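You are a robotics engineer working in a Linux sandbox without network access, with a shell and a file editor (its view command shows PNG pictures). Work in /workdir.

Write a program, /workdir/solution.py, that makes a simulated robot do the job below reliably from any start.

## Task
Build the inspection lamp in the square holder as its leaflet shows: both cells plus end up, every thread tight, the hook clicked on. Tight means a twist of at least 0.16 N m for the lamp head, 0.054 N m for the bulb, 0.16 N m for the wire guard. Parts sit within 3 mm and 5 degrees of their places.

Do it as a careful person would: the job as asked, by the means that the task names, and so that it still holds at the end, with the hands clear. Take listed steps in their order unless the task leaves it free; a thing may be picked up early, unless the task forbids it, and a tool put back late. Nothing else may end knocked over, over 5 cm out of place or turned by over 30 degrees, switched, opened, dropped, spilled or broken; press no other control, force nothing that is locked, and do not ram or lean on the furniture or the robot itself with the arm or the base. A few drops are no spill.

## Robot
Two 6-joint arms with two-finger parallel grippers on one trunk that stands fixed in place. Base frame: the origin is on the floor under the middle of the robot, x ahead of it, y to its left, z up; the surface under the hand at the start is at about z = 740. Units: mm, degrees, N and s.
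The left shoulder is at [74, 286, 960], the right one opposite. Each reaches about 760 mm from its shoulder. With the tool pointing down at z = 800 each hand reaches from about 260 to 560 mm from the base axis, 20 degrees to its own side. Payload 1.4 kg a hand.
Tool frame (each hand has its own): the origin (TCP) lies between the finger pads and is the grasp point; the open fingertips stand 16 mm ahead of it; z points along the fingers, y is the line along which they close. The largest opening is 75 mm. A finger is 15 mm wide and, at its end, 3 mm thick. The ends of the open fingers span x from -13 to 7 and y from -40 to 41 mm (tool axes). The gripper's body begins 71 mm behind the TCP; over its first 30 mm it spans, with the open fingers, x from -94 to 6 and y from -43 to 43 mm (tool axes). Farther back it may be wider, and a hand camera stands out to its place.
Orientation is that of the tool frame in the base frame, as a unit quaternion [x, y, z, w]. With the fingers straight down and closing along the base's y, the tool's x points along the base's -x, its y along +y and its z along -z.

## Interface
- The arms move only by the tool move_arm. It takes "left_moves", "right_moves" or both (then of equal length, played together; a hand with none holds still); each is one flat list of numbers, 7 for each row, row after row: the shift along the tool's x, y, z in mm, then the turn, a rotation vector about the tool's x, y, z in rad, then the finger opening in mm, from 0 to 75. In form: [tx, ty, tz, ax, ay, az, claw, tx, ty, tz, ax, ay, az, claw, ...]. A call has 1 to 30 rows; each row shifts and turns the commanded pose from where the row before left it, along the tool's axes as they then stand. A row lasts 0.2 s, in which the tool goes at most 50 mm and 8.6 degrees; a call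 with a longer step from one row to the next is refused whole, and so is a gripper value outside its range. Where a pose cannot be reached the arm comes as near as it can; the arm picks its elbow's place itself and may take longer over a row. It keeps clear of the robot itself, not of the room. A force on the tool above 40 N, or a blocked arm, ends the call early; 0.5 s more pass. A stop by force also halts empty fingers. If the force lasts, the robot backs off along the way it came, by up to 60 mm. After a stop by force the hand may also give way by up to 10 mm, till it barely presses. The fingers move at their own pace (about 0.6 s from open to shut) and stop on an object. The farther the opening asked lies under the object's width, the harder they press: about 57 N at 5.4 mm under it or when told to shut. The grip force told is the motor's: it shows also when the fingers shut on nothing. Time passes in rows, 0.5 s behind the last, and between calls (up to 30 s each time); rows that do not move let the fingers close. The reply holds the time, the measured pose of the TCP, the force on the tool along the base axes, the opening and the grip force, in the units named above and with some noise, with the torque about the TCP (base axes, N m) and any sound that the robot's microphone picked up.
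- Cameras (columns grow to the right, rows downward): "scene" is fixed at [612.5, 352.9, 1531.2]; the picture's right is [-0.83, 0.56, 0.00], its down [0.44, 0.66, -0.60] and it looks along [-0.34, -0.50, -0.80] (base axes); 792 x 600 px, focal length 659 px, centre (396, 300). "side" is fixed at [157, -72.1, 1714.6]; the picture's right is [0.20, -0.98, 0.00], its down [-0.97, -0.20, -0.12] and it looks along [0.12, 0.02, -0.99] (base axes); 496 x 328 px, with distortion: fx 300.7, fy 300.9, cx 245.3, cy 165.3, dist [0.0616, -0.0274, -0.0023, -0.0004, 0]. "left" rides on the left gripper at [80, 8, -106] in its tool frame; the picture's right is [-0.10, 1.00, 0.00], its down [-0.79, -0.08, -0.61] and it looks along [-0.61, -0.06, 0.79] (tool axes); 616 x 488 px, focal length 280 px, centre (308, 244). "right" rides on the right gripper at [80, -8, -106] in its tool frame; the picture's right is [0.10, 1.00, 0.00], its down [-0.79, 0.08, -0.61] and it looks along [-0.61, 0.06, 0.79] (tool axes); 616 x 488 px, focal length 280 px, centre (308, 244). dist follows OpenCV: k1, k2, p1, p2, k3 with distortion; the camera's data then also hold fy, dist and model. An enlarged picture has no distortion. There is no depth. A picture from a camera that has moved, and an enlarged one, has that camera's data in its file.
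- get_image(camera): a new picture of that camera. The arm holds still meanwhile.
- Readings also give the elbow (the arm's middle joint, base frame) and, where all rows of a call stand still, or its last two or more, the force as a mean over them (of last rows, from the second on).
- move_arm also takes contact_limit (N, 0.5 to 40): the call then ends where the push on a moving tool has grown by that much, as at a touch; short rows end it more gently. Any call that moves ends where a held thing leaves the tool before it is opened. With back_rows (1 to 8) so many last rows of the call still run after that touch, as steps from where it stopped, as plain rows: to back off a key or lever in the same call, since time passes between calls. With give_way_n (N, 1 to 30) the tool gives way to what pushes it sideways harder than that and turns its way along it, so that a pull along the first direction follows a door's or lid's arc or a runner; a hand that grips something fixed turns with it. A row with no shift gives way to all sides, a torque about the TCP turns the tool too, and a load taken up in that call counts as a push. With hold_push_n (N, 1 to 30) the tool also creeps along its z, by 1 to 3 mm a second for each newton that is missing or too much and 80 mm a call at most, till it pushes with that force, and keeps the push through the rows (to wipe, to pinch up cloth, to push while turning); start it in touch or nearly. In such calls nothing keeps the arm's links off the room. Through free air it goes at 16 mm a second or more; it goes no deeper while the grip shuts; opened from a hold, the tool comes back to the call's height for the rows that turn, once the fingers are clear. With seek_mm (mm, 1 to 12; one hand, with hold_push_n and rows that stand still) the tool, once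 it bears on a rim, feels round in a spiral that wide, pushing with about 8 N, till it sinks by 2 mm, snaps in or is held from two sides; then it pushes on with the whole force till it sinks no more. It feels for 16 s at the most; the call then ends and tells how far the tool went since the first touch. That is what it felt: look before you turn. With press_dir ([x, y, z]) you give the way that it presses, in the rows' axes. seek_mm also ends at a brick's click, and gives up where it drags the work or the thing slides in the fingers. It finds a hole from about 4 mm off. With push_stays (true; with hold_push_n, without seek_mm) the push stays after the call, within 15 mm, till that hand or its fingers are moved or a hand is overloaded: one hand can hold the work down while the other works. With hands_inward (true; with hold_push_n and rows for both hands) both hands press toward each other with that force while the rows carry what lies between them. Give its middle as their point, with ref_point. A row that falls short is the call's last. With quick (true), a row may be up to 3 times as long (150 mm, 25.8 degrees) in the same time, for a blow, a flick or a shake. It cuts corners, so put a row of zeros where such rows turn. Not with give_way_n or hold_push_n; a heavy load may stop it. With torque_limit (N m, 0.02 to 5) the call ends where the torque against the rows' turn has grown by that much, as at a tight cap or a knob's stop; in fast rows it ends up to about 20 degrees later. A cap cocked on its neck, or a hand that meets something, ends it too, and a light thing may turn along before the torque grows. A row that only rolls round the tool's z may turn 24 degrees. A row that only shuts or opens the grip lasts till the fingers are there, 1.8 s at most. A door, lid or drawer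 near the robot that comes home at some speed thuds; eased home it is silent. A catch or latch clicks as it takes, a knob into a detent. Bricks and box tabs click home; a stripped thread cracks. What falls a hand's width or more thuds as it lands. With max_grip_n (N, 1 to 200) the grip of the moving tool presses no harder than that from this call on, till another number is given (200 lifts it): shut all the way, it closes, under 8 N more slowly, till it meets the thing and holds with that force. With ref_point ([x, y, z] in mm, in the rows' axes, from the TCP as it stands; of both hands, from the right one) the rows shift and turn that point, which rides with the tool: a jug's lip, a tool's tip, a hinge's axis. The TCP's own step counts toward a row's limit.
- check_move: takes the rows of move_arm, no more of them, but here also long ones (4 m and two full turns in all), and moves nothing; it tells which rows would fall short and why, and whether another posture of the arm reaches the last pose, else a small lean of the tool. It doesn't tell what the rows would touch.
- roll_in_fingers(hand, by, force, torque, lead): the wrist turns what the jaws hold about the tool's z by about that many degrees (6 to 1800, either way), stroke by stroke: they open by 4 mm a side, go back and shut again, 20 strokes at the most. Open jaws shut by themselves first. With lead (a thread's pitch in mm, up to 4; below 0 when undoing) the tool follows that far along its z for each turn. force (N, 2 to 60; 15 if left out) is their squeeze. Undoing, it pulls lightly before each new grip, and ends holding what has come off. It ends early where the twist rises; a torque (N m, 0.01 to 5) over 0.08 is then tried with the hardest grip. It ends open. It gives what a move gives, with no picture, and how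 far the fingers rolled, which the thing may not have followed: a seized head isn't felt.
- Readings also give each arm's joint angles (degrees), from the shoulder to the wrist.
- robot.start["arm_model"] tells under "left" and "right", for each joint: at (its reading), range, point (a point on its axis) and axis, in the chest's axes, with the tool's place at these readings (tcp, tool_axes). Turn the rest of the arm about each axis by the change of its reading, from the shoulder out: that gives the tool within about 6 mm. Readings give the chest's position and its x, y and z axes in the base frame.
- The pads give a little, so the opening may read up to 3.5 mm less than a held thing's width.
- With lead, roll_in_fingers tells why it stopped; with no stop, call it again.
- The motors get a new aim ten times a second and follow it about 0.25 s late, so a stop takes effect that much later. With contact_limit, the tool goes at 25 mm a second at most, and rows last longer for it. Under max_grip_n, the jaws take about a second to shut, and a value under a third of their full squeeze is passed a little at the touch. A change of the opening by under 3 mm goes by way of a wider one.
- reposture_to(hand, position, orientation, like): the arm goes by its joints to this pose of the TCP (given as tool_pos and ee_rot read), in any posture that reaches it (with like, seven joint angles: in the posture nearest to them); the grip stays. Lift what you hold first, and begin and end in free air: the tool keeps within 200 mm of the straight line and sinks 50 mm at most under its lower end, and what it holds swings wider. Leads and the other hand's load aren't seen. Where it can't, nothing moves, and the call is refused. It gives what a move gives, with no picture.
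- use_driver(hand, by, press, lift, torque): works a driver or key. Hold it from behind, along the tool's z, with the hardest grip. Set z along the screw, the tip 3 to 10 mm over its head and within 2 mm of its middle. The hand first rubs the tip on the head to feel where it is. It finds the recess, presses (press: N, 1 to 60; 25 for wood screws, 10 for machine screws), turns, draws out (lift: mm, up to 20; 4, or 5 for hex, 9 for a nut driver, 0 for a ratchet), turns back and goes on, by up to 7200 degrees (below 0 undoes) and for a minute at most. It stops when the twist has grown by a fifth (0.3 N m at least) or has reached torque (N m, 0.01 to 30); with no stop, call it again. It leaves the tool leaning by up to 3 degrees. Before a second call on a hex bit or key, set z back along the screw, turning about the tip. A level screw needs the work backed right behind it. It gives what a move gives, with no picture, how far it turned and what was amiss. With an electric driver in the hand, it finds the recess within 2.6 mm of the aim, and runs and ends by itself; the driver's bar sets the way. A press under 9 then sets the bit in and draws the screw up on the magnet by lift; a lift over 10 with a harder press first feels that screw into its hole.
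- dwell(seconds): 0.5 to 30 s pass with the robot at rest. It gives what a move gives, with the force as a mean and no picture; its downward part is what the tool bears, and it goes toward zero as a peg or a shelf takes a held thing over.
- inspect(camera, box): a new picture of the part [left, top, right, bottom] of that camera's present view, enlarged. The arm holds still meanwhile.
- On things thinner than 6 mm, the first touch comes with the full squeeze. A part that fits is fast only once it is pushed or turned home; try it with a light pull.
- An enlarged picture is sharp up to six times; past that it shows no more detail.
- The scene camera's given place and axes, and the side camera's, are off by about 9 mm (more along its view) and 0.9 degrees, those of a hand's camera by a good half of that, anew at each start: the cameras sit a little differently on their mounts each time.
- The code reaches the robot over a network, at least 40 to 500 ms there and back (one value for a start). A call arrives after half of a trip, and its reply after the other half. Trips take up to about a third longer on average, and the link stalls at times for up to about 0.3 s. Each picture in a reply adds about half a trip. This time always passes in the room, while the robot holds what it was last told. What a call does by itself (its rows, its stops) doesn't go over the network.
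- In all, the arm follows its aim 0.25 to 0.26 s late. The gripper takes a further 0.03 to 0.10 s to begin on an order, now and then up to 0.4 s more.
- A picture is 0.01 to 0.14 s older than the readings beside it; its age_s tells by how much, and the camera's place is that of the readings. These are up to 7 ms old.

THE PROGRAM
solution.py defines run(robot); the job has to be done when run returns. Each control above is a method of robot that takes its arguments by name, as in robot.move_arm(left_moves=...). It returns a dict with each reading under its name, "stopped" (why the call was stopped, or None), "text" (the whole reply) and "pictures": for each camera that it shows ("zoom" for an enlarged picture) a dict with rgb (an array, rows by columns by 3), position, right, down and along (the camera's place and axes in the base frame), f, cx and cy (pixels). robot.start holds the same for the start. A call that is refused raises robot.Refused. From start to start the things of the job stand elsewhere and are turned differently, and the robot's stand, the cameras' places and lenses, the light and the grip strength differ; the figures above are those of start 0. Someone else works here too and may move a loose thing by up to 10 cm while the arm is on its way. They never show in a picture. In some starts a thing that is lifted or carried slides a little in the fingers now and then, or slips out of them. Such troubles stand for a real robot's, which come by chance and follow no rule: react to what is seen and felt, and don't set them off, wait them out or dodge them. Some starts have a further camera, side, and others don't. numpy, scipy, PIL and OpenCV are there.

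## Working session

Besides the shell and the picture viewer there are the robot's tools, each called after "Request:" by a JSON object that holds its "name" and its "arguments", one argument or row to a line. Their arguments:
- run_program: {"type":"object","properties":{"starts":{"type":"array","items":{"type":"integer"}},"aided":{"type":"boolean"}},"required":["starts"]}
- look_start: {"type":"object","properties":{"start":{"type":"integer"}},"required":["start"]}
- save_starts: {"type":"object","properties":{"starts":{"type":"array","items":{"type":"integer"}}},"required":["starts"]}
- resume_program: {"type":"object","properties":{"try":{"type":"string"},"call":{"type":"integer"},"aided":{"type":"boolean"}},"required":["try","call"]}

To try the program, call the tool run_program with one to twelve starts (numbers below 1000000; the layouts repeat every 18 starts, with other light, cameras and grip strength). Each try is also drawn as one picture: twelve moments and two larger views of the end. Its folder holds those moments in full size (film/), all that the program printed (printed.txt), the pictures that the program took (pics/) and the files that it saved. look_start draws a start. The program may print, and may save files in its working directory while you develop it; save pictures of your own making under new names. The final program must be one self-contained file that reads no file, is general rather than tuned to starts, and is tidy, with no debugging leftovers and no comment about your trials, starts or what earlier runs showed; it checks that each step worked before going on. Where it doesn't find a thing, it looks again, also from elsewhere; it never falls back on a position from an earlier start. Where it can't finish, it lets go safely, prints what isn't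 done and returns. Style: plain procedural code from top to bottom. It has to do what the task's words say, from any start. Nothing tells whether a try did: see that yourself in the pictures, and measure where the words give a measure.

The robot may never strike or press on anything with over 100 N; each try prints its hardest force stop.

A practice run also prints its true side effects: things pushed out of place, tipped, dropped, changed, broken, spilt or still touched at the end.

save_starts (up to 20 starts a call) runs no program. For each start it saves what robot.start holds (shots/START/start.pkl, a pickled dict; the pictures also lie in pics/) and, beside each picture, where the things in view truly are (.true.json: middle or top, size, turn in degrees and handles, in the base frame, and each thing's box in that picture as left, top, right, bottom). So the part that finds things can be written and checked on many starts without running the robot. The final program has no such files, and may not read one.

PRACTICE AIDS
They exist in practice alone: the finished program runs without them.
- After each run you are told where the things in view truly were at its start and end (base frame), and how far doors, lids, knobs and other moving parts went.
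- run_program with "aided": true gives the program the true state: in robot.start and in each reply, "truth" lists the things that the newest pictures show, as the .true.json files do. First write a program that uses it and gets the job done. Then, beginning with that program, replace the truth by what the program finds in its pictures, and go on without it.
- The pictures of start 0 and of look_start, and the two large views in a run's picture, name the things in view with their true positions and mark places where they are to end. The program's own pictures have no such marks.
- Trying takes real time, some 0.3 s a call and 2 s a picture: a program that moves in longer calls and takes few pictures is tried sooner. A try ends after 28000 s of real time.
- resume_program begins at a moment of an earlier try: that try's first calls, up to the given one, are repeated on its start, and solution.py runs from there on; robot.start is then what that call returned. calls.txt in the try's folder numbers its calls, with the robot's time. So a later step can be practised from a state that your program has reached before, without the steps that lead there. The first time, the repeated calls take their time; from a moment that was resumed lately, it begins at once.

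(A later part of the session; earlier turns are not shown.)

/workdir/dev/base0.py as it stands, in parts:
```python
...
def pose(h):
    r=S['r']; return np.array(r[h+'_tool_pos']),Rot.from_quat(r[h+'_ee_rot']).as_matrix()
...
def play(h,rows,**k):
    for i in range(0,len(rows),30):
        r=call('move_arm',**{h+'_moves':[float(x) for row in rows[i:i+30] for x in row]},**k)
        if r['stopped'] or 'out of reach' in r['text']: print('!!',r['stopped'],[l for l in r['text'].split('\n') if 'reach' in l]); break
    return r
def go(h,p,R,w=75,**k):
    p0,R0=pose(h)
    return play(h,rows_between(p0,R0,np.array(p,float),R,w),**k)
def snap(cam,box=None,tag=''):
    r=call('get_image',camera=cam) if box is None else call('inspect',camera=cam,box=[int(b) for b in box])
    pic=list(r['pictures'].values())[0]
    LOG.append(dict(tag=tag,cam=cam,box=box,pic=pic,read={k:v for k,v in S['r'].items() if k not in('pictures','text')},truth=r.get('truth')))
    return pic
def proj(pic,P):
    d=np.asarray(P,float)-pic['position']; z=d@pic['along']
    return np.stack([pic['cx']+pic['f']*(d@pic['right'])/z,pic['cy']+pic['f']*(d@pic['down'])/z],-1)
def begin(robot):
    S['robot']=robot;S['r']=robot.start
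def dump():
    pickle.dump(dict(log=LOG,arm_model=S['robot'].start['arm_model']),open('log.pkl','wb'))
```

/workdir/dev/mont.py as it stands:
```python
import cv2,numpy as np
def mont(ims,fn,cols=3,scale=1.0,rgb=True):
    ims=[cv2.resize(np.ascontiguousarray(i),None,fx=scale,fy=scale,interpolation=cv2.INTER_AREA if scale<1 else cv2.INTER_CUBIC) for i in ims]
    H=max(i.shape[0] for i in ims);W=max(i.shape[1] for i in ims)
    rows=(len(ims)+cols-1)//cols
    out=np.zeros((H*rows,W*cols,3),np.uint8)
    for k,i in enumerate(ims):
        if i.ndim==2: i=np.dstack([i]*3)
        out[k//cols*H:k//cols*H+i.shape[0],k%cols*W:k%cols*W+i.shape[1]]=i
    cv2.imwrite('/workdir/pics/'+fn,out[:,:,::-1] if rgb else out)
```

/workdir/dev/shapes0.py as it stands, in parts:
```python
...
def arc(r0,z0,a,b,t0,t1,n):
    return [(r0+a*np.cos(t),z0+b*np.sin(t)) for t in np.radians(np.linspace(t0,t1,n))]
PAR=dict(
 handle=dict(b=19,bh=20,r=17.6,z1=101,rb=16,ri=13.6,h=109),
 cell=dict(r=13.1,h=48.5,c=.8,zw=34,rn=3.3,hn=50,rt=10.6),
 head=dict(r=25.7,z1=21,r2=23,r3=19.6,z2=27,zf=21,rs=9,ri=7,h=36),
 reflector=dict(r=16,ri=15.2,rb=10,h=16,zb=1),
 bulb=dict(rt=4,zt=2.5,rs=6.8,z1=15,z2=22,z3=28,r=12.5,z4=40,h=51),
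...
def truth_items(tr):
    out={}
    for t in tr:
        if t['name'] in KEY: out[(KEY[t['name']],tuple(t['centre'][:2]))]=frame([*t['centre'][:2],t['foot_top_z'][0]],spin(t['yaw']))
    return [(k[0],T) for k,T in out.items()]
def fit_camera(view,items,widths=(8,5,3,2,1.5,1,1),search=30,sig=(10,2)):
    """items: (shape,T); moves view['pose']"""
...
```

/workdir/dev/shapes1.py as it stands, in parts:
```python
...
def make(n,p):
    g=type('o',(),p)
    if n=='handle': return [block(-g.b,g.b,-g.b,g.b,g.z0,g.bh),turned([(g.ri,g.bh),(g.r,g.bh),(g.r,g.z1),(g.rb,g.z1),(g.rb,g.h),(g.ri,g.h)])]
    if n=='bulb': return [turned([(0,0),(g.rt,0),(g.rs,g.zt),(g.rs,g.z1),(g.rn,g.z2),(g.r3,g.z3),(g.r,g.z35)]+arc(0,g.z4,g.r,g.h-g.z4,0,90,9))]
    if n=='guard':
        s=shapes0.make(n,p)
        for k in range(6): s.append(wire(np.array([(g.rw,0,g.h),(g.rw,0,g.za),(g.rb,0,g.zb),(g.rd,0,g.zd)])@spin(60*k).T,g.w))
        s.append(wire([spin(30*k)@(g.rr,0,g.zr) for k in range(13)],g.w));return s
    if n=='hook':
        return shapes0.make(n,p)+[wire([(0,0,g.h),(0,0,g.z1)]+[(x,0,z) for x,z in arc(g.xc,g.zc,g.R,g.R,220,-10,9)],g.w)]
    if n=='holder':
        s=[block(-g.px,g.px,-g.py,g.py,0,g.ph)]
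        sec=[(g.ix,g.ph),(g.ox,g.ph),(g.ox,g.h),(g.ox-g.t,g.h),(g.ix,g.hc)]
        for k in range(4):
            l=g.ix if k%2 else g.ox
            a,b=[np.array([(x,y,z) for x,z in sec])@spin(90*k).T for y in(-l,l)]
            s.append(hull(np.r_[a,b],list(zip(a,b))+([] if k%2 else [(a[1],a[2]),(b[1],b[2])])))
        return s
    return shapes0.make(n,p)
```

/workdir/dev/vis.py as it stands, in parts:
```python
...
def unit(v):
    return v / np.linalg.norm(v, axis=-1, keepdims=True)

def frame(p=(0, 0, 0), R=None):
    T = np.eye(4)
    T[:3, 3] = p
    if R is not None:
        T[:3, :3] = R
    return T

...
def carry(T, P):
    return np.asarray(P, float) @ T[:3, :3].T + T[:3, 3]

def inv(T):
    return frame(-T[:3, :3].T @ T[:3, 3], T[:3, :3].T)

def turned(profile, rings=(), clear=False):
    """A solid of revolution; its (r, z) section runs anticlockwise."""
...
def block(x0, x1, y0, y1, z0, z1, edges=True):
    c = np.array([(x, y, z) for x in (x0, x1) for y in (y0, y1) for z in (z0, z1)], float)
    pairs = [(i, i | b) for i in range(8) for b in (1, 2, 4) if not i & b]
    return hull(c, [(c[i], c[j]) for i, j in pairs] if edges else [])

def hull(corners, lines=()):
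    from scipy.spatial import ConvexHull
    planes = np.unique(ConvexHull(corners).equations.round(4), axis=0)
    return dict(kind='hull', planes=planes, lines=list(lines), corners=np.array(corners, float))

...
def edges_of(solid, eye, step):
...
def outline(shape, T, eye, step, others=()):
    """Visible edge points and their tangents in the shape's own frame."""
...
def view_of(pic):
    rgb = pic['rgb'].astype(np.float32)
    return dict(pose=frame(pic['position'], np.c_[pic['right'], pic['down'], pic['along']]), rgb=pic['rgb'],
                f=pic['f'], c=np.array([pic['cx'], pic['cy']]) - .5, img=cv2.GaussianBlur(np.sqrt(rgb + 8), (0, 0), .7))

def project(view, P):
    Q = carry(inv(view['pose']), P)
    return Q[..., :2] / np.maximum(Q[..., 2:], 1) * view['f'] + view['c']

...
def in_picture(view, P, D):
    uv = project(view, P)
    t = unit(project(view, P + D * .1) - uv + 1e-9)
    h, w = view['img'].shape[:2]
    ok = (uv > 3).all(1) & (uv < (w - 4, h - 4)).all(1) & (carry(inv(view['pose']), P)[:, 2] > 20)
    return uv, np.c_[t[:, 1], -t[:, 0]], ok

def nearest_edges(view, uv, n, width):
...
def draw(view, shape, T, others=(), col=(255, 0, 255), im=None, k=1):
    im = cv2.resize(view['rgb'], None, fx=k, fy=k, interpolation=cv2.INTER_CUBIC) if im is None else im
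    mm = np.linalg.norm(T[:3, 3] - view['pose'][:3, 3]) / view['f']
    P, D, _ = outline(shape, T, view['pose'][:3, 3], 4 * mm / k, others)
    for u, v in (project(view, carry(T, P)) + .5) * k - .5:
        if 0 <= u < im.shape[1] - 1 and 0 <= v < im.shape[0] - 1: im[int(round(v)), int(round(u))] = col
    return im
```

```bash
cd /workdir/dev; cat > t3.py <<'E'
from shapes1 import *
from mont import mont
import pickle,sys,json
from scipy.spatial import cKDTree
np.set_printoptions(precision=2,suppress=True,linewidth=200)
obs=pickle.load(open('obs.pkl','rb'))
try: PAR.update(json.load(open('par.json')))
except Exception: pass
def refine(n,widths):
    p=dict(PAR[n]);p0=dict(p);keys=list(p);O=obs[n]
    Ts=[T.copy() for z,T,k in O]
    for w in widths:
        sh0=make(n,p);shp=[make(n,dict(p,**{k:p[k]+.03})) for k in keys]
        Js,bs,Ws=[],[],[];N=len(keys)+6*len(O);Pr=np.zeros(N);e=np.zeros(N)
        Pr[:len(keys)]=1/1.5**2;e[:len(keys)]=[p[k]-p0[k] for k in keys]
        for j,(z,T0,kind) in enumerate(O):
            T=Ts[j];eye=z['pose'][:3,3];mm=np.linalg.norm(T[:3,3]-eye)/z['f']
            P,D,ids=outline(sh0,T,eye,3*mm,z['occ'])
            uv,nn,ok=in_picture(z,carry(T,P),D@T[:3,:3].T)
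            s,wt=nearest_edges(z,uv,nn,w);wt=wt*ok
            J=np.zeros((len(P),N))
            for i,sp in enumerate(shp):
                ed=[x for so in sp for x in edges_of(so,carry(inv(T),eye),.6*mm)]
                P2=np.vstack([x[0] for x in ed]);D2=np.vstack([x[1] for x in ed])
                dd,ii=cKDTree(np.c_[P2,np.abs(D2)]).query(np.c_[P,np.abs(D)])
                d=P2[ii]-P;d-=D2[ii]*(d*D2[ii]).sum(1)[:,None]
                ed=[x for so in sh0 for x in edges_of(so,carry(inv(T),eye),.6*mm)]
                P3=np.vstack([x[0] for x in ed]);D3=np.vstack([x[1] for x in ed])
                dd3,ii=cKDTree(np.c_[P3,np.abs(D3)]).query(np.c_[P,np.abs(D)])
                d3=P3[ii]-P;d3-=D3[ii]*(d3*D3[ii]).sum(1)[:,None];d-=d3
                d[np.linalg.norm(d,axis=1)>.08]=0
                J[:,i]=((project(z,carry(T,P+d))-uv)*nn).sum(1)/.03
            for k in range(6):
                d=np.zeros(6);d[k]=1e-2
                J[:,len(keys)+6*j+k]=((project(z,carry(T@frame(d[:3],Rot.from_rotvec(d[3:],degrees=True).as_matrix()),P))-uv)*nn).sum(1)/1e-2
            E=inv(T0)@T;sl=slice(len(keys)+6*j,len(keys)+6*j+6)
            e[sl]=np.r_[E[:3,3],Rot.from_matrix(E[:3,:3]).as_rotvec(degrees=True)]
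            Pr[sl]=np.array([1,1,1,.1,.1,2 if n in('hook','guard') else .5] if kind=='s' else [2,2,2,.4,.4,2 if n in('hook','guard') else .5])**-2.
            Js.append(J);bs.append(s);Ws.append(wt)
        J=np.vstack(Js);b=np.concatenate(bs);wt=np.concatenate(Ws);x=np.zeros(N);Pr=Pr*8
        for it in range(6):
            r=b-J@x;W=wt/(1+(r/(.5*w))**2)
            x=np.linalg.solve(J.T@(J*W[:,None])+np.diag(Pr),J.T@(W*b)-Pr*e)
        for i,k in enumerate(keys): p[k]=round(p[k]+x[i],3)
        for j in range(len(O)):
            d=x[len(keys)+6*j:][:6];Ts[j]=Ts[j]@frame(d[:3],Rot.from_rotvec(d[3:],degrees=True).as_matrix())
    print(n,{k:round(float(v),2) for k,v in p.items()},'inl',round(float(np.mean((abs(r)<.8)*wt)),2),len(O))
    PAR[n]=p
    ims=[]
    for (z,T0,kind),T in zip(O,Ts):
        im=draw(z,make(n,p),T,z['occ'],col=(255,255,0) if n in('handle','hook') else (255,0,255))
        c=project(z,carry(T,[0,0,{'handle':55,'guard':43,'globe':34,'cell':25,'bulb':25,'hook':25}.get(n,12)])).astype(int)
        a=np.clip(c-(230,240),0,np.array(im.shape[1::-1])-(460,480));im=im[a[1]:a[1]+480,a[0]:a[0]+460]
        ims.append(im[::-1,::-1] if kind=='h' else im)
    return ims
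ims={}
for n in (sys.argv[1:] or PAR): ims[n]=refine(n,(6,5,4,3,3,2,2,1.5,1.5))
json.dump(PAR,open('par.json','w'))
pickle.dump(ims,open('ims.pkl','wb'))
E
time python3 t3.py; python3 -c "
import pickle;from mont import *
I=pickle.load(open('ims.pkl','rb'))
mont([I[n][k] for n,k in (('handle',2),('bulb',2),('guard',3),('hook',3),('holder',2),('head',0),('cell',0),('globe',1))],'a.png',4)"
```

```text
handle {'b': 18.85, 'bh': 26.81, 'r': 18.41, 'z1': 99.22, 'rb': 16.19, 'ri': 13.53, 'h': 108.57, 'z0': 1.51} inl 0.72 4
cell {'r': 12.97, 'h': 48.85, 'c': 1.07, 'zw': 34.0, 'rn': 3.3, 'hn': 50.0, 'rt': 10.43} inl 0.86 8
head {'r': 25.81, 'z1': 21.55, 'r2': 22.56, 'r3': 19.64, 'z2': 28.44, 'zf': 21.48, 'rs': 9.41, 'ri': 8.35, 'h': 36.6} inl 0.67 4
reflector {'r': 16.04, 'ri': 15.09, 'rb': 10.24, 'h': 15.96, 'zb': 1.0} inl 0.92 4
bulb {'rt': 3.82, 'zt': 3.4, 'rs': 6.78, 'z1': 14.68, 'rn': 7.81, 'z2': 17.63, 'r3': 10.77, 'z3': 22.36, 'z35': 25.65, 'r': 12.47, 'z4': 40.19, 'h': 50.48} inl 0.77 4
globe {'r': 18.94, 'z': 51.5, 'h': 69.56} inl 0.53 4
guard {'r': 27.43, 'ri': 22.69, 'h': 17.12, 'rc': 10.85, 'z1': 75.74, 'z2': 79.23, 'rs': 3.93, 'z3': 86.28, 'rw': 24.85, 'w': 1.24, 'za': 58.88, 'rb': 21.37, 'zb': 66.96, 'rd': 16.32, 'zd': 74.87, 'zr': 47.59, 'rr': 25.42} inl 0.51 4
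hook {'r': 11.81, 'h': 17.2, 'c': 0.71, 'w': 2.07, 'z1': 24.77, 'zc': 40.81, 'xc': 0.12, 'R': 11.93} inl 0.73 4
holder {'px': 31.68, 'py': 49.26, 'ph': 1.65, 'ox': 25.41, 'ix': 19.59, 'hc': 19.68, 'h': 24.31, 't': 0.84} inl 0.65 3
stand {'x': 21.9, 'y': 27.96, 'h': 20.58, 'r': 7.38} inl 0.92 4
real	0m44.406s
user	0m51.629s
sys	0m1.111s
```

View /workdir/pics/a.png

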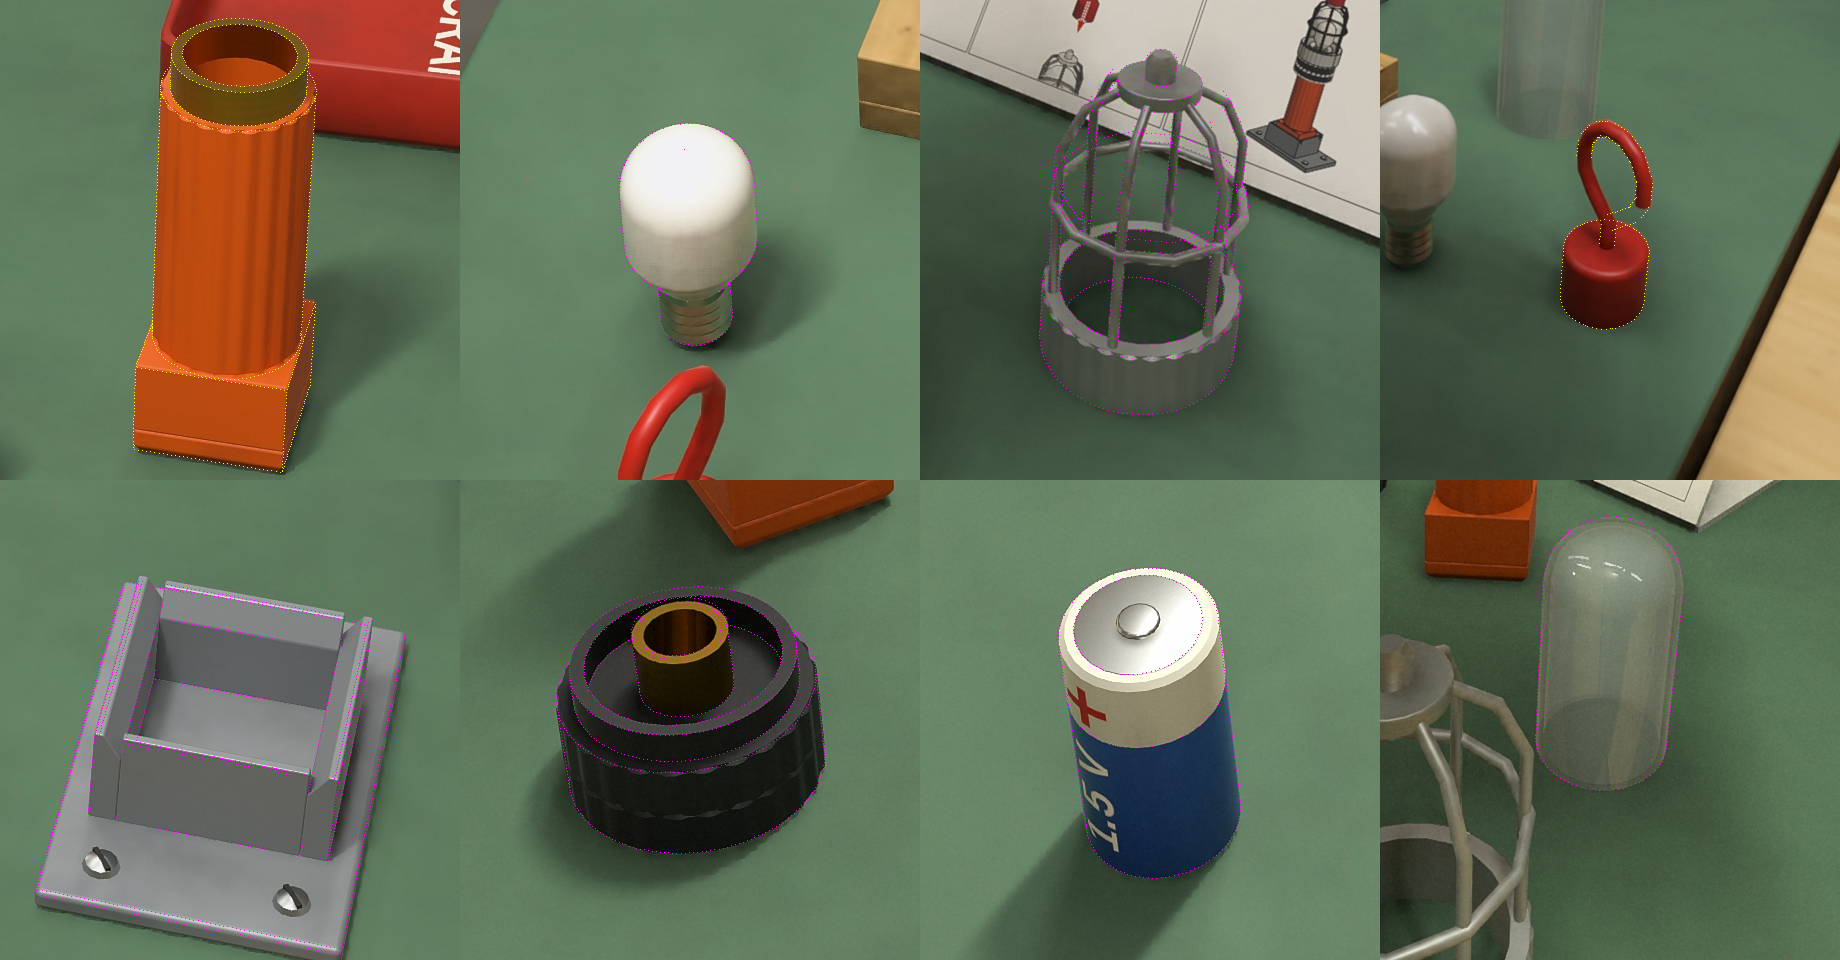

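```bash
cd /workdir/dev; python3 - <<'E'
import json,re
P=json.load(open('par.json'))
P['holder'].update(ph=4.6,hc=23,h=27.6,px=32,py=49.5)
P['head'].update(ri=7.1,rs=9.3,z1=21.5,zf=21.5,h=36.3,zk=9.5)
P['guard'].update(r=27.8,za=56,rb=22.5,zb=66,rd=13,zd=75.5,rw=25,h=17)
P['hook'].update(xc=0,a0=-50,a1=190)
P['cell'].update(r=13.05)
json.dump(P,open('par.json','w'))
s=open('shapes1.py').read()
s=s.replace("arc(g.xc,g.zc,g.R,g.R,220,-10,9)","arc(g.xc,g.zc,g.R,g.R,g.a0,g.a1,9)")
s=s.replace("    if n=='bulb'","    if n=='head': return [turned([(0,0),(g.r,0),(g.r,g.z1),(g.r2,g.z1),(g.r2,g.z2),(g.r3,g.z2),(g.r3,g.zf),(g.rs,g.zf),(g.rs,g.h),(g.ri,g.h),(g.ri,g.zf),(0,g.zf)],[(g.r,g.zk)])]\n    if n=='bulb'")
open('shapes1.py','w').write(s)
s=open('t3.py').read()
s=s.replace("(6,5,4,3,3,2,2,1.5,1.5)","(4,3,3,2,2,1.5,1.5,1.5)").replace("Ts=[T.copy() for z,T,k in O]","Ts=[T@frame([0,0,-3 if n=='holder' else 0]) for z,T,k in O];O=[(z,T,k) for (z,_,k),T in zip(O,Ts)]")
open('t3.py','w').write(s)
E
python3 t3.py holder head hook guard; python3 -c "
import pickle;from mont import *
I=pickle.load(open('ims.pkl','rb'))
mont([I[n][k] for n,k in (('holder',1),('head',3),('guard',0),('hook',1))],'a.png',4)"
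```

```text
holder {'px': 31.61, 'py': 49.89, 'ph': 6.04, 'ox': 25.36, 'ix': 19.56, 'hc': 25.05, 'h': 30.27, 't': 1.83} inl 0.6 3
head {'r': 25.71, 'z1': 21.68, 'r2': 22.56, 'r3': 19.64, 'z2': 28.56, 'zf': 21.6, 'rs': 9.4, 'ri': 8.35, 'h': 36.72, 'zk': 10.31} inl 0.64 4
hook {'r': 11.81, 'h': 17.36, 'c': 0.78, 'w': 2.06, 'z1': 24.56, 'zc': 40.81, 'xc': 0.03, 'R': 11.96, 'a0': -50.41, 'a1': 190.33} inl 0.89 4
guard {'r': 26.8, 'ri': 22.78, 'h': 17.95, 'rc': 10.84, 'z1': 76.18, 'z2': 79.68, 'rs': 3.93, 'z3': 86.72, 'rw': 24.84, 'w': 1.24, 'za': 59.68, 'rb': 19.2, 'zb': 71.6, 'rd': 12.9, 'zd': 75.34, 'zr': 48.07, 'rr': 25.43} inl 0.58 4
```

View /workdir/pics/a.png

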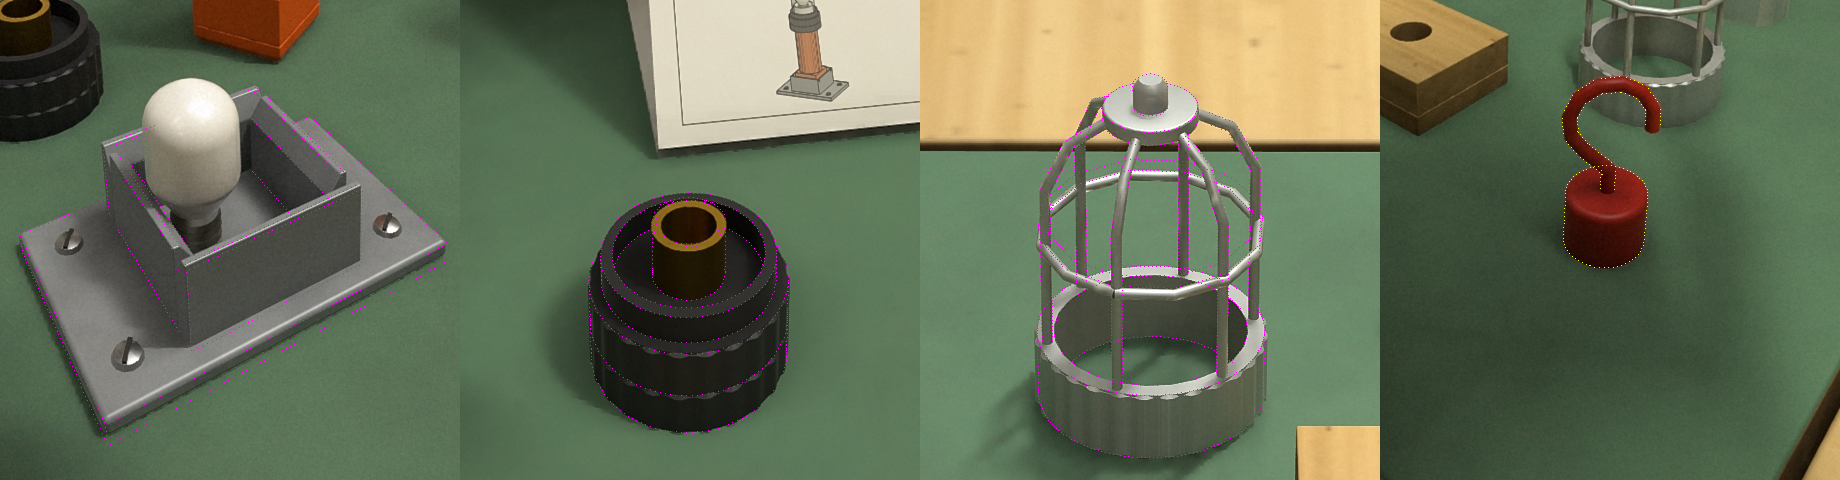

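```bash
cd /workdir/dev; python3 - <<'E'
import json
P=json.load(open('par.json'))
P['guard'].update(r=27.3,h=17.5,rw=24.8,zr=46.3,rr=24.8,za=58,rb=20.5,zb=70,rd=11,zd=76.5)
P['holder'].update(ph=4.7,hc=23.7,h=28.9,t=1.3)
P['head'].update(ri=7.1)
json.dump(P,open('par.json','w'))
s=open('t3.py').read()
s=s.replace("(4,3,3,2,2,1.5,1.5,1.5)","(2.5,2,2,1.5,1.5,1.5)").replace("-3 if n=='holder'","-1.5 if n=='holder'")
open('t3.py','w').write(s)
E
python3 t3.py holder head guard; python3 -c "
import pickle;from mont import *
I=pickle.load(open('ims.pkl','rb'))
mont([I['head'][0][80:400,70:390],I['guard'][0][60:380,70:390],I['holder'][2][60:380,70:390]],'a.png',3,1.9)"
```

```text
holder {'px': 31.58, 'py': 49.66, 'ph': 4.72, 'ox': 25.4, 'ix': 19.58, 'hc': 23.05, 'h': 28.73, 't': 1.92} inl 0.72 3
head {'r': 25.69, 'z1': 21.7, 'r2': 22.56, 'r3': 19.64, 'z2': 28.59, 'zf': 21.62, 'rs': 9.4, 'ri': 7.48, 'h': 37.53, 'zk': 10.32} inl 0.64 4
guard {'r': 26.8, 'ri': 22.79, 'h': 17.97, 'rc': 10.84, 'z1': 76.2, 'z2': 79.72, 'rs': 3.92, 'z3': 86.76, 'rw': 24.84, 'w': 1.24, 'za': 59.79, 'rb': 19.06, 'zb': 71.84, 'rd': 10.94, 'zd': 76.38, 'zr': 47.05, 'rr': 24.35} inl 0.59 4
```

View /workdir/pics/a.png

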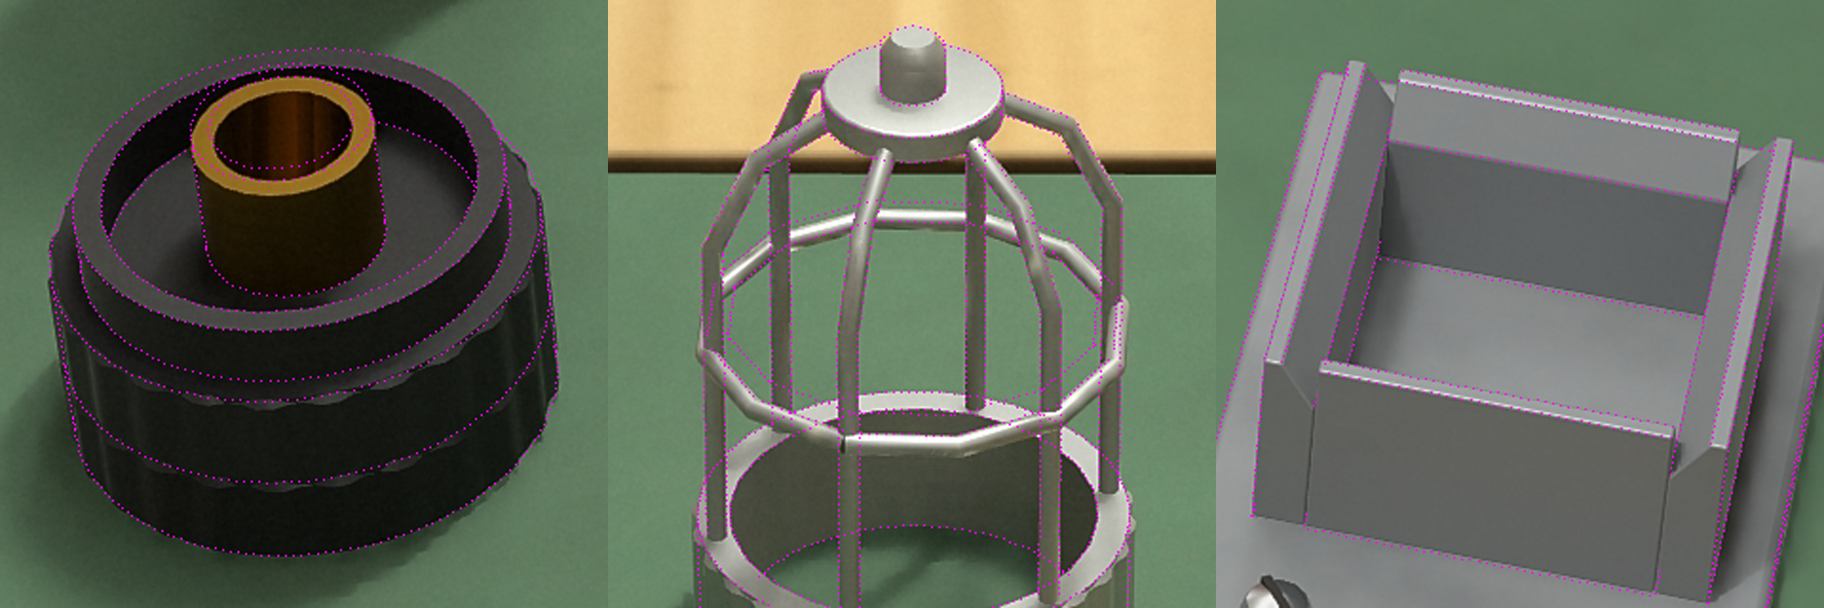

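```bash
cd /workdir/dev; python3 - <<'E'
import json
P=json.load(open('par.json'))
P['guard'].update(zr=44,rr=24.8)
P['head'].update(ri=7.2,h=35.6)
json.dump(P,open('par.json','w'))
E
python3 t3.py head guard
cat > t4.py <<'E'
from shapes1 import *
import pickle,json,sys
np.set_printoptions(precision=2,suppress=True,linewidth=200)
PAR.update(json.load(open('par.json')))
SH={n:make(n,p) for n,p in PAR.items()}
run=sys.argv[1]
D=pickle.load(open(f'../runs/{run}/log.pkl','rb'));L=D['log']
items=truth_items([t for l in L for t in l['truth']])
fing=[hull(np.array([(x,sg*y,z) for x,y,z in [(-14,35,19),(9,35,19),(-14,44,19),(9,44,19),(-45,35,-70),(12,35,-70),(-45,85,-60),(12,85,-60)]])) for sg in(1,-1)]+[block(-95,12,-90,90,-120,-50)]
out=[];E={}
for l in L[:-1]:
    h=l['cam'];v=view_of(l['pic']);P0=v['pose'].copy()
    tool=frame(l['read'][h+'_tool_pos'],Rot.from_quat(l['read'][h+'_ee_rot']).as_matrix())
    v['occ']=[(fing,tool)]
    if h in E: v['pose']=P0@E[h]
    q=fit_camera(v,[(SH[m],U) for m,U in items],search=15 if h in E else 40,sig=(10,1.4) if h in E else (10,4),widths=(5,3,2,1.5,1,1,.8))
    e=inv(P0)@v['pose']
    if q[0]>.45 and q[1]>700: E[h]=e
    print(h,np.round(q,2),e[:3,3],Rot.from_matrix(e[:3,:3]).as_rotvec(degrees=True),l['read'][h+'_joint angles'])
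    out.append(dict(h=h,q=q,true=v['pose'],read=P0,tool=tool,j=l['read'][h+'_joint angles']))
pickle.dump((out,D['arm_model']),open(f'cal_{run}.pkl','wb'))
E
(python3 t4.py 004_start1 > o1.txt; python3 t4.py 004_start16 > o3.txt) & python3 t4.py 004_start10 > o2.txt; wait; cat o2.txt
```

```text
head {'r': 25.69, 'z1': 21.7, 'r2': 22.56, 'r3': 19.62, 'z2': 28.59, 'zf': 21.71, 'rs': 9.53, 'ri': 7.11, 'h': 35.63, 'zk': 10.32} inl 0.73 4
guard {'r': 26.8, 'ri': 22.79, 'h': 17.98, 'rc': 10.84, 'z1': 76.21, 'z2': 79.72, 'rs': 3.92, 'z3': 86.77, 'rw': 24.84, 'w': 1.24, 'za': 59.85, 'rb': 19.01, 'zb': 71.91, 'rd': 10.93, 'zd': 76.37, 'zr': 44.91, 'rr': 25.8} inl 0.64 4
right [   0.54 1158.  ] [ 0.73 -0.99  0.04] [ 0.53 -1.59  0.7 ] [22.8, 9.3, 0.0, 111.6, 24.8, 73.6, -22.6]
right [  0.5 769. ] [ 1.23 -0.35  0.12] [ 0.76 -1.62  0.68] [23.5, 28.4, 0.0, 82.9, 43.3, 73.2, -31.5]
right [  0.53 887.  ] [-0.5  -1.38 -0.3 ] [ 0.8  -1.36  0.72] [32.8, 33.5, 0.0, 79.5, 40.7, 73.7, -29.7]
right [  0.54 920.  ] [ 2.17 -2.12  0.73] [ 0.02 -1.31  0.5 ] [23.1, 20.4, 0.0, 85.4, 47.7, 96.4, 12.8]
right [  0.55 795.  ] [-1.74 -2.57  0.02] [ 0.55 -1.43  1.07] [34.7, 43.6, 0.0, 61.6, 49.1, 80.6, -19.4]
right [   0.59 1024.  ] [ 0.63 -1.23  2.01] [ 0.36 -1.17  0.54] [31.3, 17.8, 0.0, 89.3, 43.3, 97.0, 11.8]
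right [  0.58 805.  ] [-1.82 -1.42  0.23] [ 0.73 -1.49  0.51] [43.0, 29.3, 0.0, 85.6, 40.4, 87.3, -6.4]
right [   0.56 1002.  ] [ 0.22 -2.5   1.81] [ 0.13 -1.23  0.33] [40.8, 27.1, 0.0, 90.4, 28.6, 110.7, 28.2]
right [   0.54 1016.  ] [0.36 0.02 2.83] [ 0.15 -1.25  0.64] [17.5, 21.2, 0.0, 81.3, 68.6, 93.7, 21.4]
right [   0.56 1103.  ] [-1.72 -1.09  2.61] [ 0.25 -1.37  0.54] [43.2, 17.2, 0.0, 91.6, 40.8, 106.0, 25.8]
right [  0.55 878.  ] [ 1.39 -1.38  2.44] [ 0.31 -1.35  0.4 ] [37.0, 35.6, 0.0, 63.7, 54.4, 103.2, 24.7]
right [   0.49 1188.  ] [ 0.98 -0.59  1.7 ] [ 0.35 -1.18  0.66] [12.2, -1.1, 0.0, 124.0, 27.6, 77.9, -20.7]
right [  0.54 719.  ] [ 0.11 -0.89  1.17] [ 0.3  -1.42  0.77] [14.2, 25.9, 0.0, 76.7, 47.8, 89.9, 0.5]
right [   0.54 1134.  ] [-0.48 -1.39  1.85] [ 0.29 -1.49  0.53] [33.1, 7.3, 0.0, 114.0, 19.7, 100.0, 12.2]
right [  0.56 578.  ] [-1.28 -0.66 -0.7 ] [ 0.84 -1.42  0.61] [41.2, 18.7, 0.0, 95.4, 27.9, 78.0, -15.4]
right [  0.53 933.  ] [ 1.36 -1.43  1.13] [ 0.06 -1.15  0.55] [19.0, 30.4, 0.0, 82.9, 40.3, 98.4, 16.3]
right [  0.53 937.  ] [ 0.99 -1.69  2.91] [-0.22 -1.25  0.63] [16.4, 7.5, 0.0, 112.6, 45.5, 95.0, 17.7]
right [  0.54 958.  ] [ 0.63 -1.01  0.24] [ 0.46 -1.52  0.7 ] [20.3, 7.6, 0.0, 105.5, 29.6, 77.8, -14.7]
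right [  0.58 930.  ] [ 1.15 -1.    0.82] [ 0.14 -1.08  0.88] [11.7, 24.9, 0.0, 92.3, 30.8, 90.1, 0.5]
right [  0.52 882.  ] [ 0.12 -1.5   1.24] [ 0.03 -1.39  0.76] [16.3, 26.1, 0.0, 80.2, 50.3, 95.0, 11.1]
right [  0.57 739.  ] [-1.47 -2.25 -0.14] [ 0.71 -1.43  1.01] [33.0, 39.7, 0.0, 68.7, 41.8, 76.1, -22.5]
right [  0.57 890.  ] [-0.53 -2.05  2.06] [-0.02 -1.42  0.52] [35.1, 11.6, 0.0, 99.1, 35.4, 111.5, 28.9]
left [  0.44 795.  ] [1.16 1.33 6.51] [ 1.75 -0.14  0.29] [25.8, 29.5, 0.0, 77.4, 42.1, 75.0, -24.5]
left [   0.25 1351.  ] [5.55 0.67 1.63] [-1.02 -0.02  0.83] [26.5, 28.7, 0.0, 84.3, 59.7, 93.8, 30.7]
left [  0.39 692.  ] [1.66 6.29 5.53] [ 2.27 -0.34  1.39] [27.2, 38.5, 0.0, 66.0, 45.2, 79.9, -17.2]
left [   0.45 1306.  ] [ 4.18  5.06 11.46] [ 1.96 -1.09 -0.28] [13.8, 25.0, 0.0, 93.3, 37.3, 75.8, -27.9]
left [  0.61 977.  ] [ 7.06  3.15 11.37] [ 2.61 -0.56  0.81] [29.3, 33.8, 0.0, 76.6, 38.5, 91.6, 3.6]
left [  0.57 983.  ] [ 3.57  4.96 12.01] [ 2.16 -0.97 -0.19] [8.8, 18.3, 0.0, 96.1, 32.7, 76.6, -20.1]
left [   0.53 1301.  ] [5.71 5.24 9.79] [ 1.82 -0.94 -0.28] [25.2, 23.3, 0.0, 87.1, 61.3, 85.2, -30.2]
left [   0.39 1289.  ] [ 5.2   7.28 11.72] [ 2.22 -1.1   0.11] [19.1, 17.2, 0.0, 90.3, 59.9, 87.8, -10.2]
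left [   0.5 1236. ] [ 3.43  6.14 11.79] [ 2.08 -1.03 -0.08] [11.1, 12.8, 0.0, 101.6, 44.0, 82.7, -18.9]
left [   0.58 1056.  ] [ 4.14  9.22 13.03] [ 2.54 -0.29  0.59] [14.2, 11.1, 0.0, 98.9, 59.4, 92.3, 14.2]
left [  0.58 599.  ] [ 3.38  7.39 13.26] [ 2.99 -0.91  0.41] [11.9, 13.6, 0.0, 95.9, 33.0, 88.0, -3.1]
left [   0.52 1206.  ] [ 5.27  8.29 11.31] [ 2.19 -0.72 -0.03] [13.0, 23.1, 0.0, 84.3, 62.0, 87.7, -10.7]
left [   0.52 1258.  ] [ 7.47  3.35 10.32] [ 2.66 -0.64  0.6 ] [33.8, 17.8, 0.0, 94.9, 37.8, 87.5, -4.5]
left [   0.54 1129.  ] [ 4.55  6.01 12.12] [ 1.88 -1.12 -0.33] [9.2, 23.5, 0.0, 83.0, 49.8, 76.9, -28.1]
left [  0.46 510.  ] [ 7.97  3.59 15.3 ] [2.48 0.08 0.99] [32.0, 44.5, 0.0, 46.2, 61.6, 105.1, 27.4]
left [  0.55 633.  ] [ 4.95  5.34 12.42] [ 2.93 -0.9   0.59] [16.6, 19.0, 0.0, 107.0, 16.0, 92.8, 2.3]
left [  0.61 863.  ] [5.98 2.29 7.53] [ 2.01 -0.7  -0.4 ] [26.3, 23.4, 0.0, 89.9, 35.4, 69.5, -30.3]
left [  0.6 986. ] [ 5.54  3.5  10.85] [ 2.4  -1.07  0.01] [24.3, 23.9, 0.0, 87.6, 36.1, 80.9, -14.2]
left [  0.56 983.  ] [6.9  1.43 5.93] [ 2.5  -0.73 -0.1 ] [40.2, 20.1, 0.0, 103.4, 25.4, 74.5, -22.9]
left [  0.58 707.  ] [7.1  1.37 7.68] [ 2.57 -0.77  0.06] [42.8, 23.7, 0.0, 83.6, 45.7, 78.2, -22.2]
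left [  0.54 418.  ] [ 5.79  5.91 12.65] [ 2.54 -0.97  0.29] [14.1, 10.7, 0.0, 95.1, 46.5, 96.4, 11.3]
left [  0.61 927.  ] [7.75 1.63 7.33] [ 2.52 -0.72 -0.08] [31.8, 24.7, 0.0, 97.2, 20.5, 75.9, -17.6]
```

```bash
cd /workdir/dev; cat > t5.py <<'E'
import pickle,numpy as np
from vis import *
from scipy.optimize import least_squares
np.set_printoptions(precision=2,suppress=True,linewidth=200)
J=[0,1,3,4,5,6]
def chain(m,q):
    T=frame([0,0,960]);pts=[];axs=[]
    for i in J:
        a=unit(np.array(m['axis'][i],float));p=np.array(m['point'][i],float)
        pts.append(carry(T,p));axs.append(T[:3,:3]@a)
        R=Rot.from_rotvec(a*np.radians(q[i]-m['at'][i])).as_matrix();T=T@frame(p-R@p,R)
    return T@frame(m['tcp'],np.array(m['tool_axes']).T),np.array(pts),np.array(axs)
def torque(m,q):
    T,p,a=chain(m,q)
    masses=[(1,(p[1]+p[2])/2,1.5),(2,(p[2]+p[3])/2,1.0),(3,(p[3]+p[4])/2,.45),(4,p[5],.4),(5,carry(T,[-44,0,-85]),.7)]
    return np.array([sum(a[j]@np.cross(c-p[j],[0,0,-9.81*w])/1000 for k,c,w in masses if k>=j) for j in range(6)])
def vec(E): return np.r_[E[:3,3],Rot.from_matrix(E[:3,:3]).as_rotvec(degrees=True)]
if __name__=='__main__':
  for run in('004_start1','004_start10','004_start16'):
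    out,am=pickle.load(open(f'cal_{run}.pkl','rb'))
    for h in('right','left'):
        O=[o for o in out if o['h']==h and o['q'][0]>.48 and o['q'][1]>500];m=am[h]
        for mode in('mount','off','off+flex','off+sign','all'):
            def f(x):
                r=[]
                for o in O:
                    q=np.array(o['j']);q2=q.copy();t=torque(m,q)
                    if mode!='mount': q2[J]+=x[6:12]
                    if mode in('off+flex','all'): q2[J]+=x[12:18]*t
                    if mode in('off+sign','all'): q2[J]+=x[18:24]*np.tanh(t/.05)
                    P=chain(m,q2)[0]@inv(chain(m,q)[0])@o['read']@frame(x[:3],Rot.from_rotvec(x[3:6],degrees=True).as_matrix())
                    r.append(vec(inv(P)@o['true'])/[.7,.7,.7,.15,.15,.15])
                return np.r_[np.ravel(r),x/np.r_[[4]*3,[.5]*3,[2]*6,[1]*12]]
            s=least_squares(f,np.zeros(24),loss='soft_l1')
            r=s.fun[:-24].reshape(-1,6)*[.7,.7,.7,.15,.15,.15]
            print(run[4:],h,len(O),mode,'mad',1.48*np.median(abs(r),0),'mount',s.x[:6],'off',s.x[6:12],*([s.x[12:18]] if mode in('off+flex','all') else []),*([s.x[18:]] if mode in('off+sign','all') else []))
E
python3 t5.py
```

```text
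start1 right 20 mount mad [1.9  1.45 3.33 0.32 0.27 1.16] mount [-2.84  0.94  0.15  3.26 -0.84 -0.03] off [0. 0. 0. 0. 0. 0.]
start1 right 20 off mad [1.84 1.07 0.89 0.14 0.25 0.14] mount [ 1.23  4.61  5.09  0.92 -0.03 -0.1 ] off [-0.67  0.4   0.12  1.89  0.63 -0.1 ]
start1 right 20 off+flex mad [1.72 0.9  0.87 0.17 0.16 0.11] mount [ 0.84  6.78  5.79  0.47 -0.05 -0.1 ] off [-0.64  0.56 -4.49  2.59  0.65 -0.09] [ 0.   -0.02  0.86 -0.89  1.97  0.  ]
start1 right 20 off+sign mad [1.76 1.12 0.93 0.16 0.16 0.15] mount [ 1.02  4.8   6.08  0.46 -0.04 -0.1 ] off [-0.65  0.39  0.02  1.94  0.65 -0.08] [-0.    0.1   0.01  0.37  0.26  0.  ]
start1 right 20 all mad [1.75 0.92 0.88 0.16 0.15 0.12] mount [ 0.82  6.77  5.83  0.45 -0.06 -0.11] off [-0.64  0.46 -3.99  2.21  0.64 -0.09] [-0.   -0.02  0.86 -0.88  1.25  0.  ] [ 0.    0.11 -0.5   0.4   0.11  0.  ]
start1 left 19 mount mad [1.38 2.64 1.79 0.81 0.23 0.56] mount [-0.55  1.74  3.1  -0.84  0.65  0.8 ] off [0. 0. 0. 0. 0. 0.]
start1 left 19 off mad [1.25 1.95 0.99 0.21 0.15 0.18] mount [ 3.03  4.19  1.39  0.39 -0.11 -0.24] off [ 0.86 -0.61  1.48 -2.08  1.74  0.33]
start1 left 19 off+flex mad [1.14 0.98 0.58 0.22 0.18 0.16] mount [ 2.57  1.16  3.27  0.25  0.06 -0.07] off [ 0.78 -2.17  3.16 -1.95  1.48  0.28] [-0.    0.15 -0.39  0.98  0.71 -0.  ]
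start1 left 19 off+sign mad [1.28 2.02 0.98 0.21 0.13 0.17] mount [ 3.05  4.31  1.74  0.16 -0.11 -0.24] off [ 0.86 -0.43  1.15 -1.55  1.75  0.34] [ 0.   -0.11  0.26 -0.32  0.12 -0.01]
start1 left 19 all mad [1.11 0.97 0.58 0.23 0.16 0.17] mount [ 2.57  1.18  3.33  0.22  0.06 -0.07] off [ 0.79 -1.8   2.76 -1.6   1.48  0.28] [ 0.    0.15 -0.4   0.99  0.5  -0.  ] [ 0.   -0.36  0.44 -0.33  0.04 -0.01]
start10 right 22 mount mad [1.16 0.51 1.39 0.33 0.17 0.14] mount [ 0.27 -1.31  1.11  0.31 -1.36  0.63] off [0. 0. 0. 0. 0. 0.]
start10 right 22 off mad [1.28 0.63 0.51 0.18 0.17 0.08] mount [-0.82 -0.17  0.45  0.19 -0.07  0.06] off [-0.15  0.18  0.08 -0.14  0.66  1.11]
start10 right 22 off+flex mad [1.13 0.49 0.54 0.17 0.14 0.09] mount [-0.76 -1.16  1.53 -0.02 -0.1   0.04] off [-0.16 -0.12 -0.54 -0.07  0.63  1.11] [-0.    0.03  0.07  0.43  0.86 -0.  ]
start10 right 22 off+sign mad [1.24 0.56 0.5  0.18 0.1  0.12] mount [-0.89 -0.11  1.07 -0.11 -0.1   0.04] off [-0.14  0.21 -0.01  0.12  0.65  1.12] [ 0.    0.05 -0.    0.03  0.18 -0.  ]
start10 right 22 all mad [1.04 0.49 0.56 0.19 0.09 0.11] mount [-0.84 -1.06  1.64 -0.1  -0.11  0.03] off [-0.15 -0.06 -0.41 -0.    0.64  1.11] [-0.    0.03  0.06  0.42 -0.02  0.  ] [ 0.   -0.01 -0.1  -0.    0.17  0.  ]
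start10 left 15 mount mad [2.   2.33 1.86 0.36 0.21 0.41] mount [ 5.48  4.6  11.02  2.42 -0.81  0.  ] off [0. 0. 0. 0. 0. 0.]
start10 left 15 off mad [1.65 1.68 1.58 0.31 0.21 0.11] mount [-1.53  8.29  8.85  0.83 -0.09  0.09] off [-0.85  1.84 -1.47  1.42 -0.4  -1.4 ]
start10 left 15 off+flex mad [1.7  1.86 1.45 0.08 0.24 0.08] mount [-2.11  6.48  9.26  0.72 -0.08  0.12] off [-0.89  2.26 -0.95  1.41 -0.42 -1.44] [-0.   -0.03 -0.19  0.76  0.28  0.  ]
start10 left 15 off+sign mad [1.64 1.65 1.57 0.31 0.2  0.11] mount [-1.57  8.25  8.64  0.92 -0.1   0.09] off [-0.85  1.51 -1.19  1.09 -0.38 -1.39] [-0.    0.32 -0.26  0.25 -0.06  0.  ]
start10 left 15 all mad [1.7  1.85 1.46 0.08 0.23 0.08] mount [-2.12  6.45  9.19  0.76 -0.09  0.12] off [-0.89  1.89 -0.85  1.13 -0.41 -1.43] [ 0.   -0.03 -0.17  0.74  0.37  0.  ] [ 0.    0.37 -0.2   0.25 -0.04  0.  ]
start16 right 19 mount mad [1.09 0.53 0.87 0.26 0.34 0.65] mount [-3.95 -3.32 -1.14  1.34  0.37 -1.44] off [0. 0. 0. 0. 0. 0.]
start16 right 19 off mad [0.69 0.86 0.65 0.25 0.18 0.17] mount [-0.77 -0.85 -0.15  0.3   0.07 -0.01] off [ 0.05  0.44 -0.06  0.69  0.79 -1.3 ]
start16 right 19 off+flex mad [0.77 1.   0.8  0.16 0.17 0.16] mount [-0.68 -1.56  0.12  0.37  0.05 -0.03] off [ 0.04  0.16 -0.15  0.33  0.75 -1.31] [ 0.    0.02  0.    0.51 -0.24  0.  ]
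start16 right 19 off+sign mad [0.72 0.93 0.69 0.24 0.13 0.16] mount [-0.75 -0.95 -0.33  0.41  0.07 -0.01] off [ 0.05  0.33 -0.02  0.48  0.78 -1.3 ] [-0.    0.08 -0.01  0.12 -0.07  0.  ]
start16 right 19 all mad [0.82 0.98 0.79 0.17 0.13 0.16] mount [-0.69 -1.61  0.05  0.42  0.06 -0.02] off [ 0.05  0.11 -0.11  0.23  0.76 -1.31] [0.   0.02 0.   0.51 0.11 0.  ] [ 0.    0.03 -0.03  0.06 -0.08  0.  ]
start16 left 19 mount mad [1.41 1.38 1.16 0.15 0.26 0.51] mount [-10.3   -0.52   4.78  -2.08   1.19  -3.68] off [0. 0. 0. 0. 0. 0.]
start16 left 19 off mad [1.04 0.97 0.92 0.11 0.21 0.11] mount [-2.13  1.04  1.67 -0.03 -0.55 -0.48] off [-0.12 -0.81  1.55 -2.57 -1.19  3.76]
start16 left 19 off+flex mad [1.02 0.76 0.6  0.15 0.18 0.09] mount [-1.67  0.33  2.89 -0.22 -0.61 -0.56] off [-0.05 -1.83  1.47 -2.22 -1.07  3.78] [-0.    0.1   0.01 -0.03  0.82  0.  ]
start16 left 19 off+sign mad [1.13 0.9  1.03 0.1  0.21 0.12] mount [-2.2   1.11  2.43 -0.42 -0.56 -0.47] off [-0.13 -0.57  1.15 -1.82 -1.24  3.72] [ 0.   -0.14  0.26 -0.36  0.25  0.  ]
start16 left 19 all mad [1.1  0.77 0.62 0.12 0.23 0.07] mount [-1.74  0.29  3.22 -0.4  -0.62 -0.55] off [-0.06 -1.47  1.36 -1.73 -1.11  3.76] [ 0.    0.1  -0.04  0.05 -0.08  0.  ] [-0.   -0.31  0.29 -0.35  0.25  0.01]
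```

```bash
cd /workdir/dev; cat > e3.py <<'E'
def run(robot):
    begin(robot)
    go('left',[250,480,980],tool(35,0))
    for h in('right','left'):
        sg=1 if h=='left' else -1
        go(h,[380,sg*60,930],tool(-sg*40,0))
        for w in(75,40,0):
            play(h,[[0]*6+[w]]*2)
            snap(h,[200,150,416,321],tag=f'own {w}')
            if w==40: snap(h,tag='ownfull 40')
        go(h,[300,sg*400,960],tool(0,0))
    h='right'
    pic=snap('scene',tag='full')
    az=np.degrees(np.arctan2(*(pic['position']-[380,-80,0])[1::-1]))
    for head,tilt,w in((0,0,75),(45,0,75),(90,0,75),(-45,0,75),(90,0,20),(-80,0,20),(0,0,20)):
        go(h,[360,-80,900],tool(head,tilt),w);play(h,[[0]*6+[w]]*2)
        p,R=pose(h);u,v=proj(pic,p+R@[-10,0,-70])
        snap('scene',[u-145,v-110,u+145,v+110],tag=f'g {head} {w}')
    # friction tests
    go(h,[430,-80,930],tool(30,30))
    dump()
E
cat base0.py e3.py > ../solution.py
```

```text
(no output)
```

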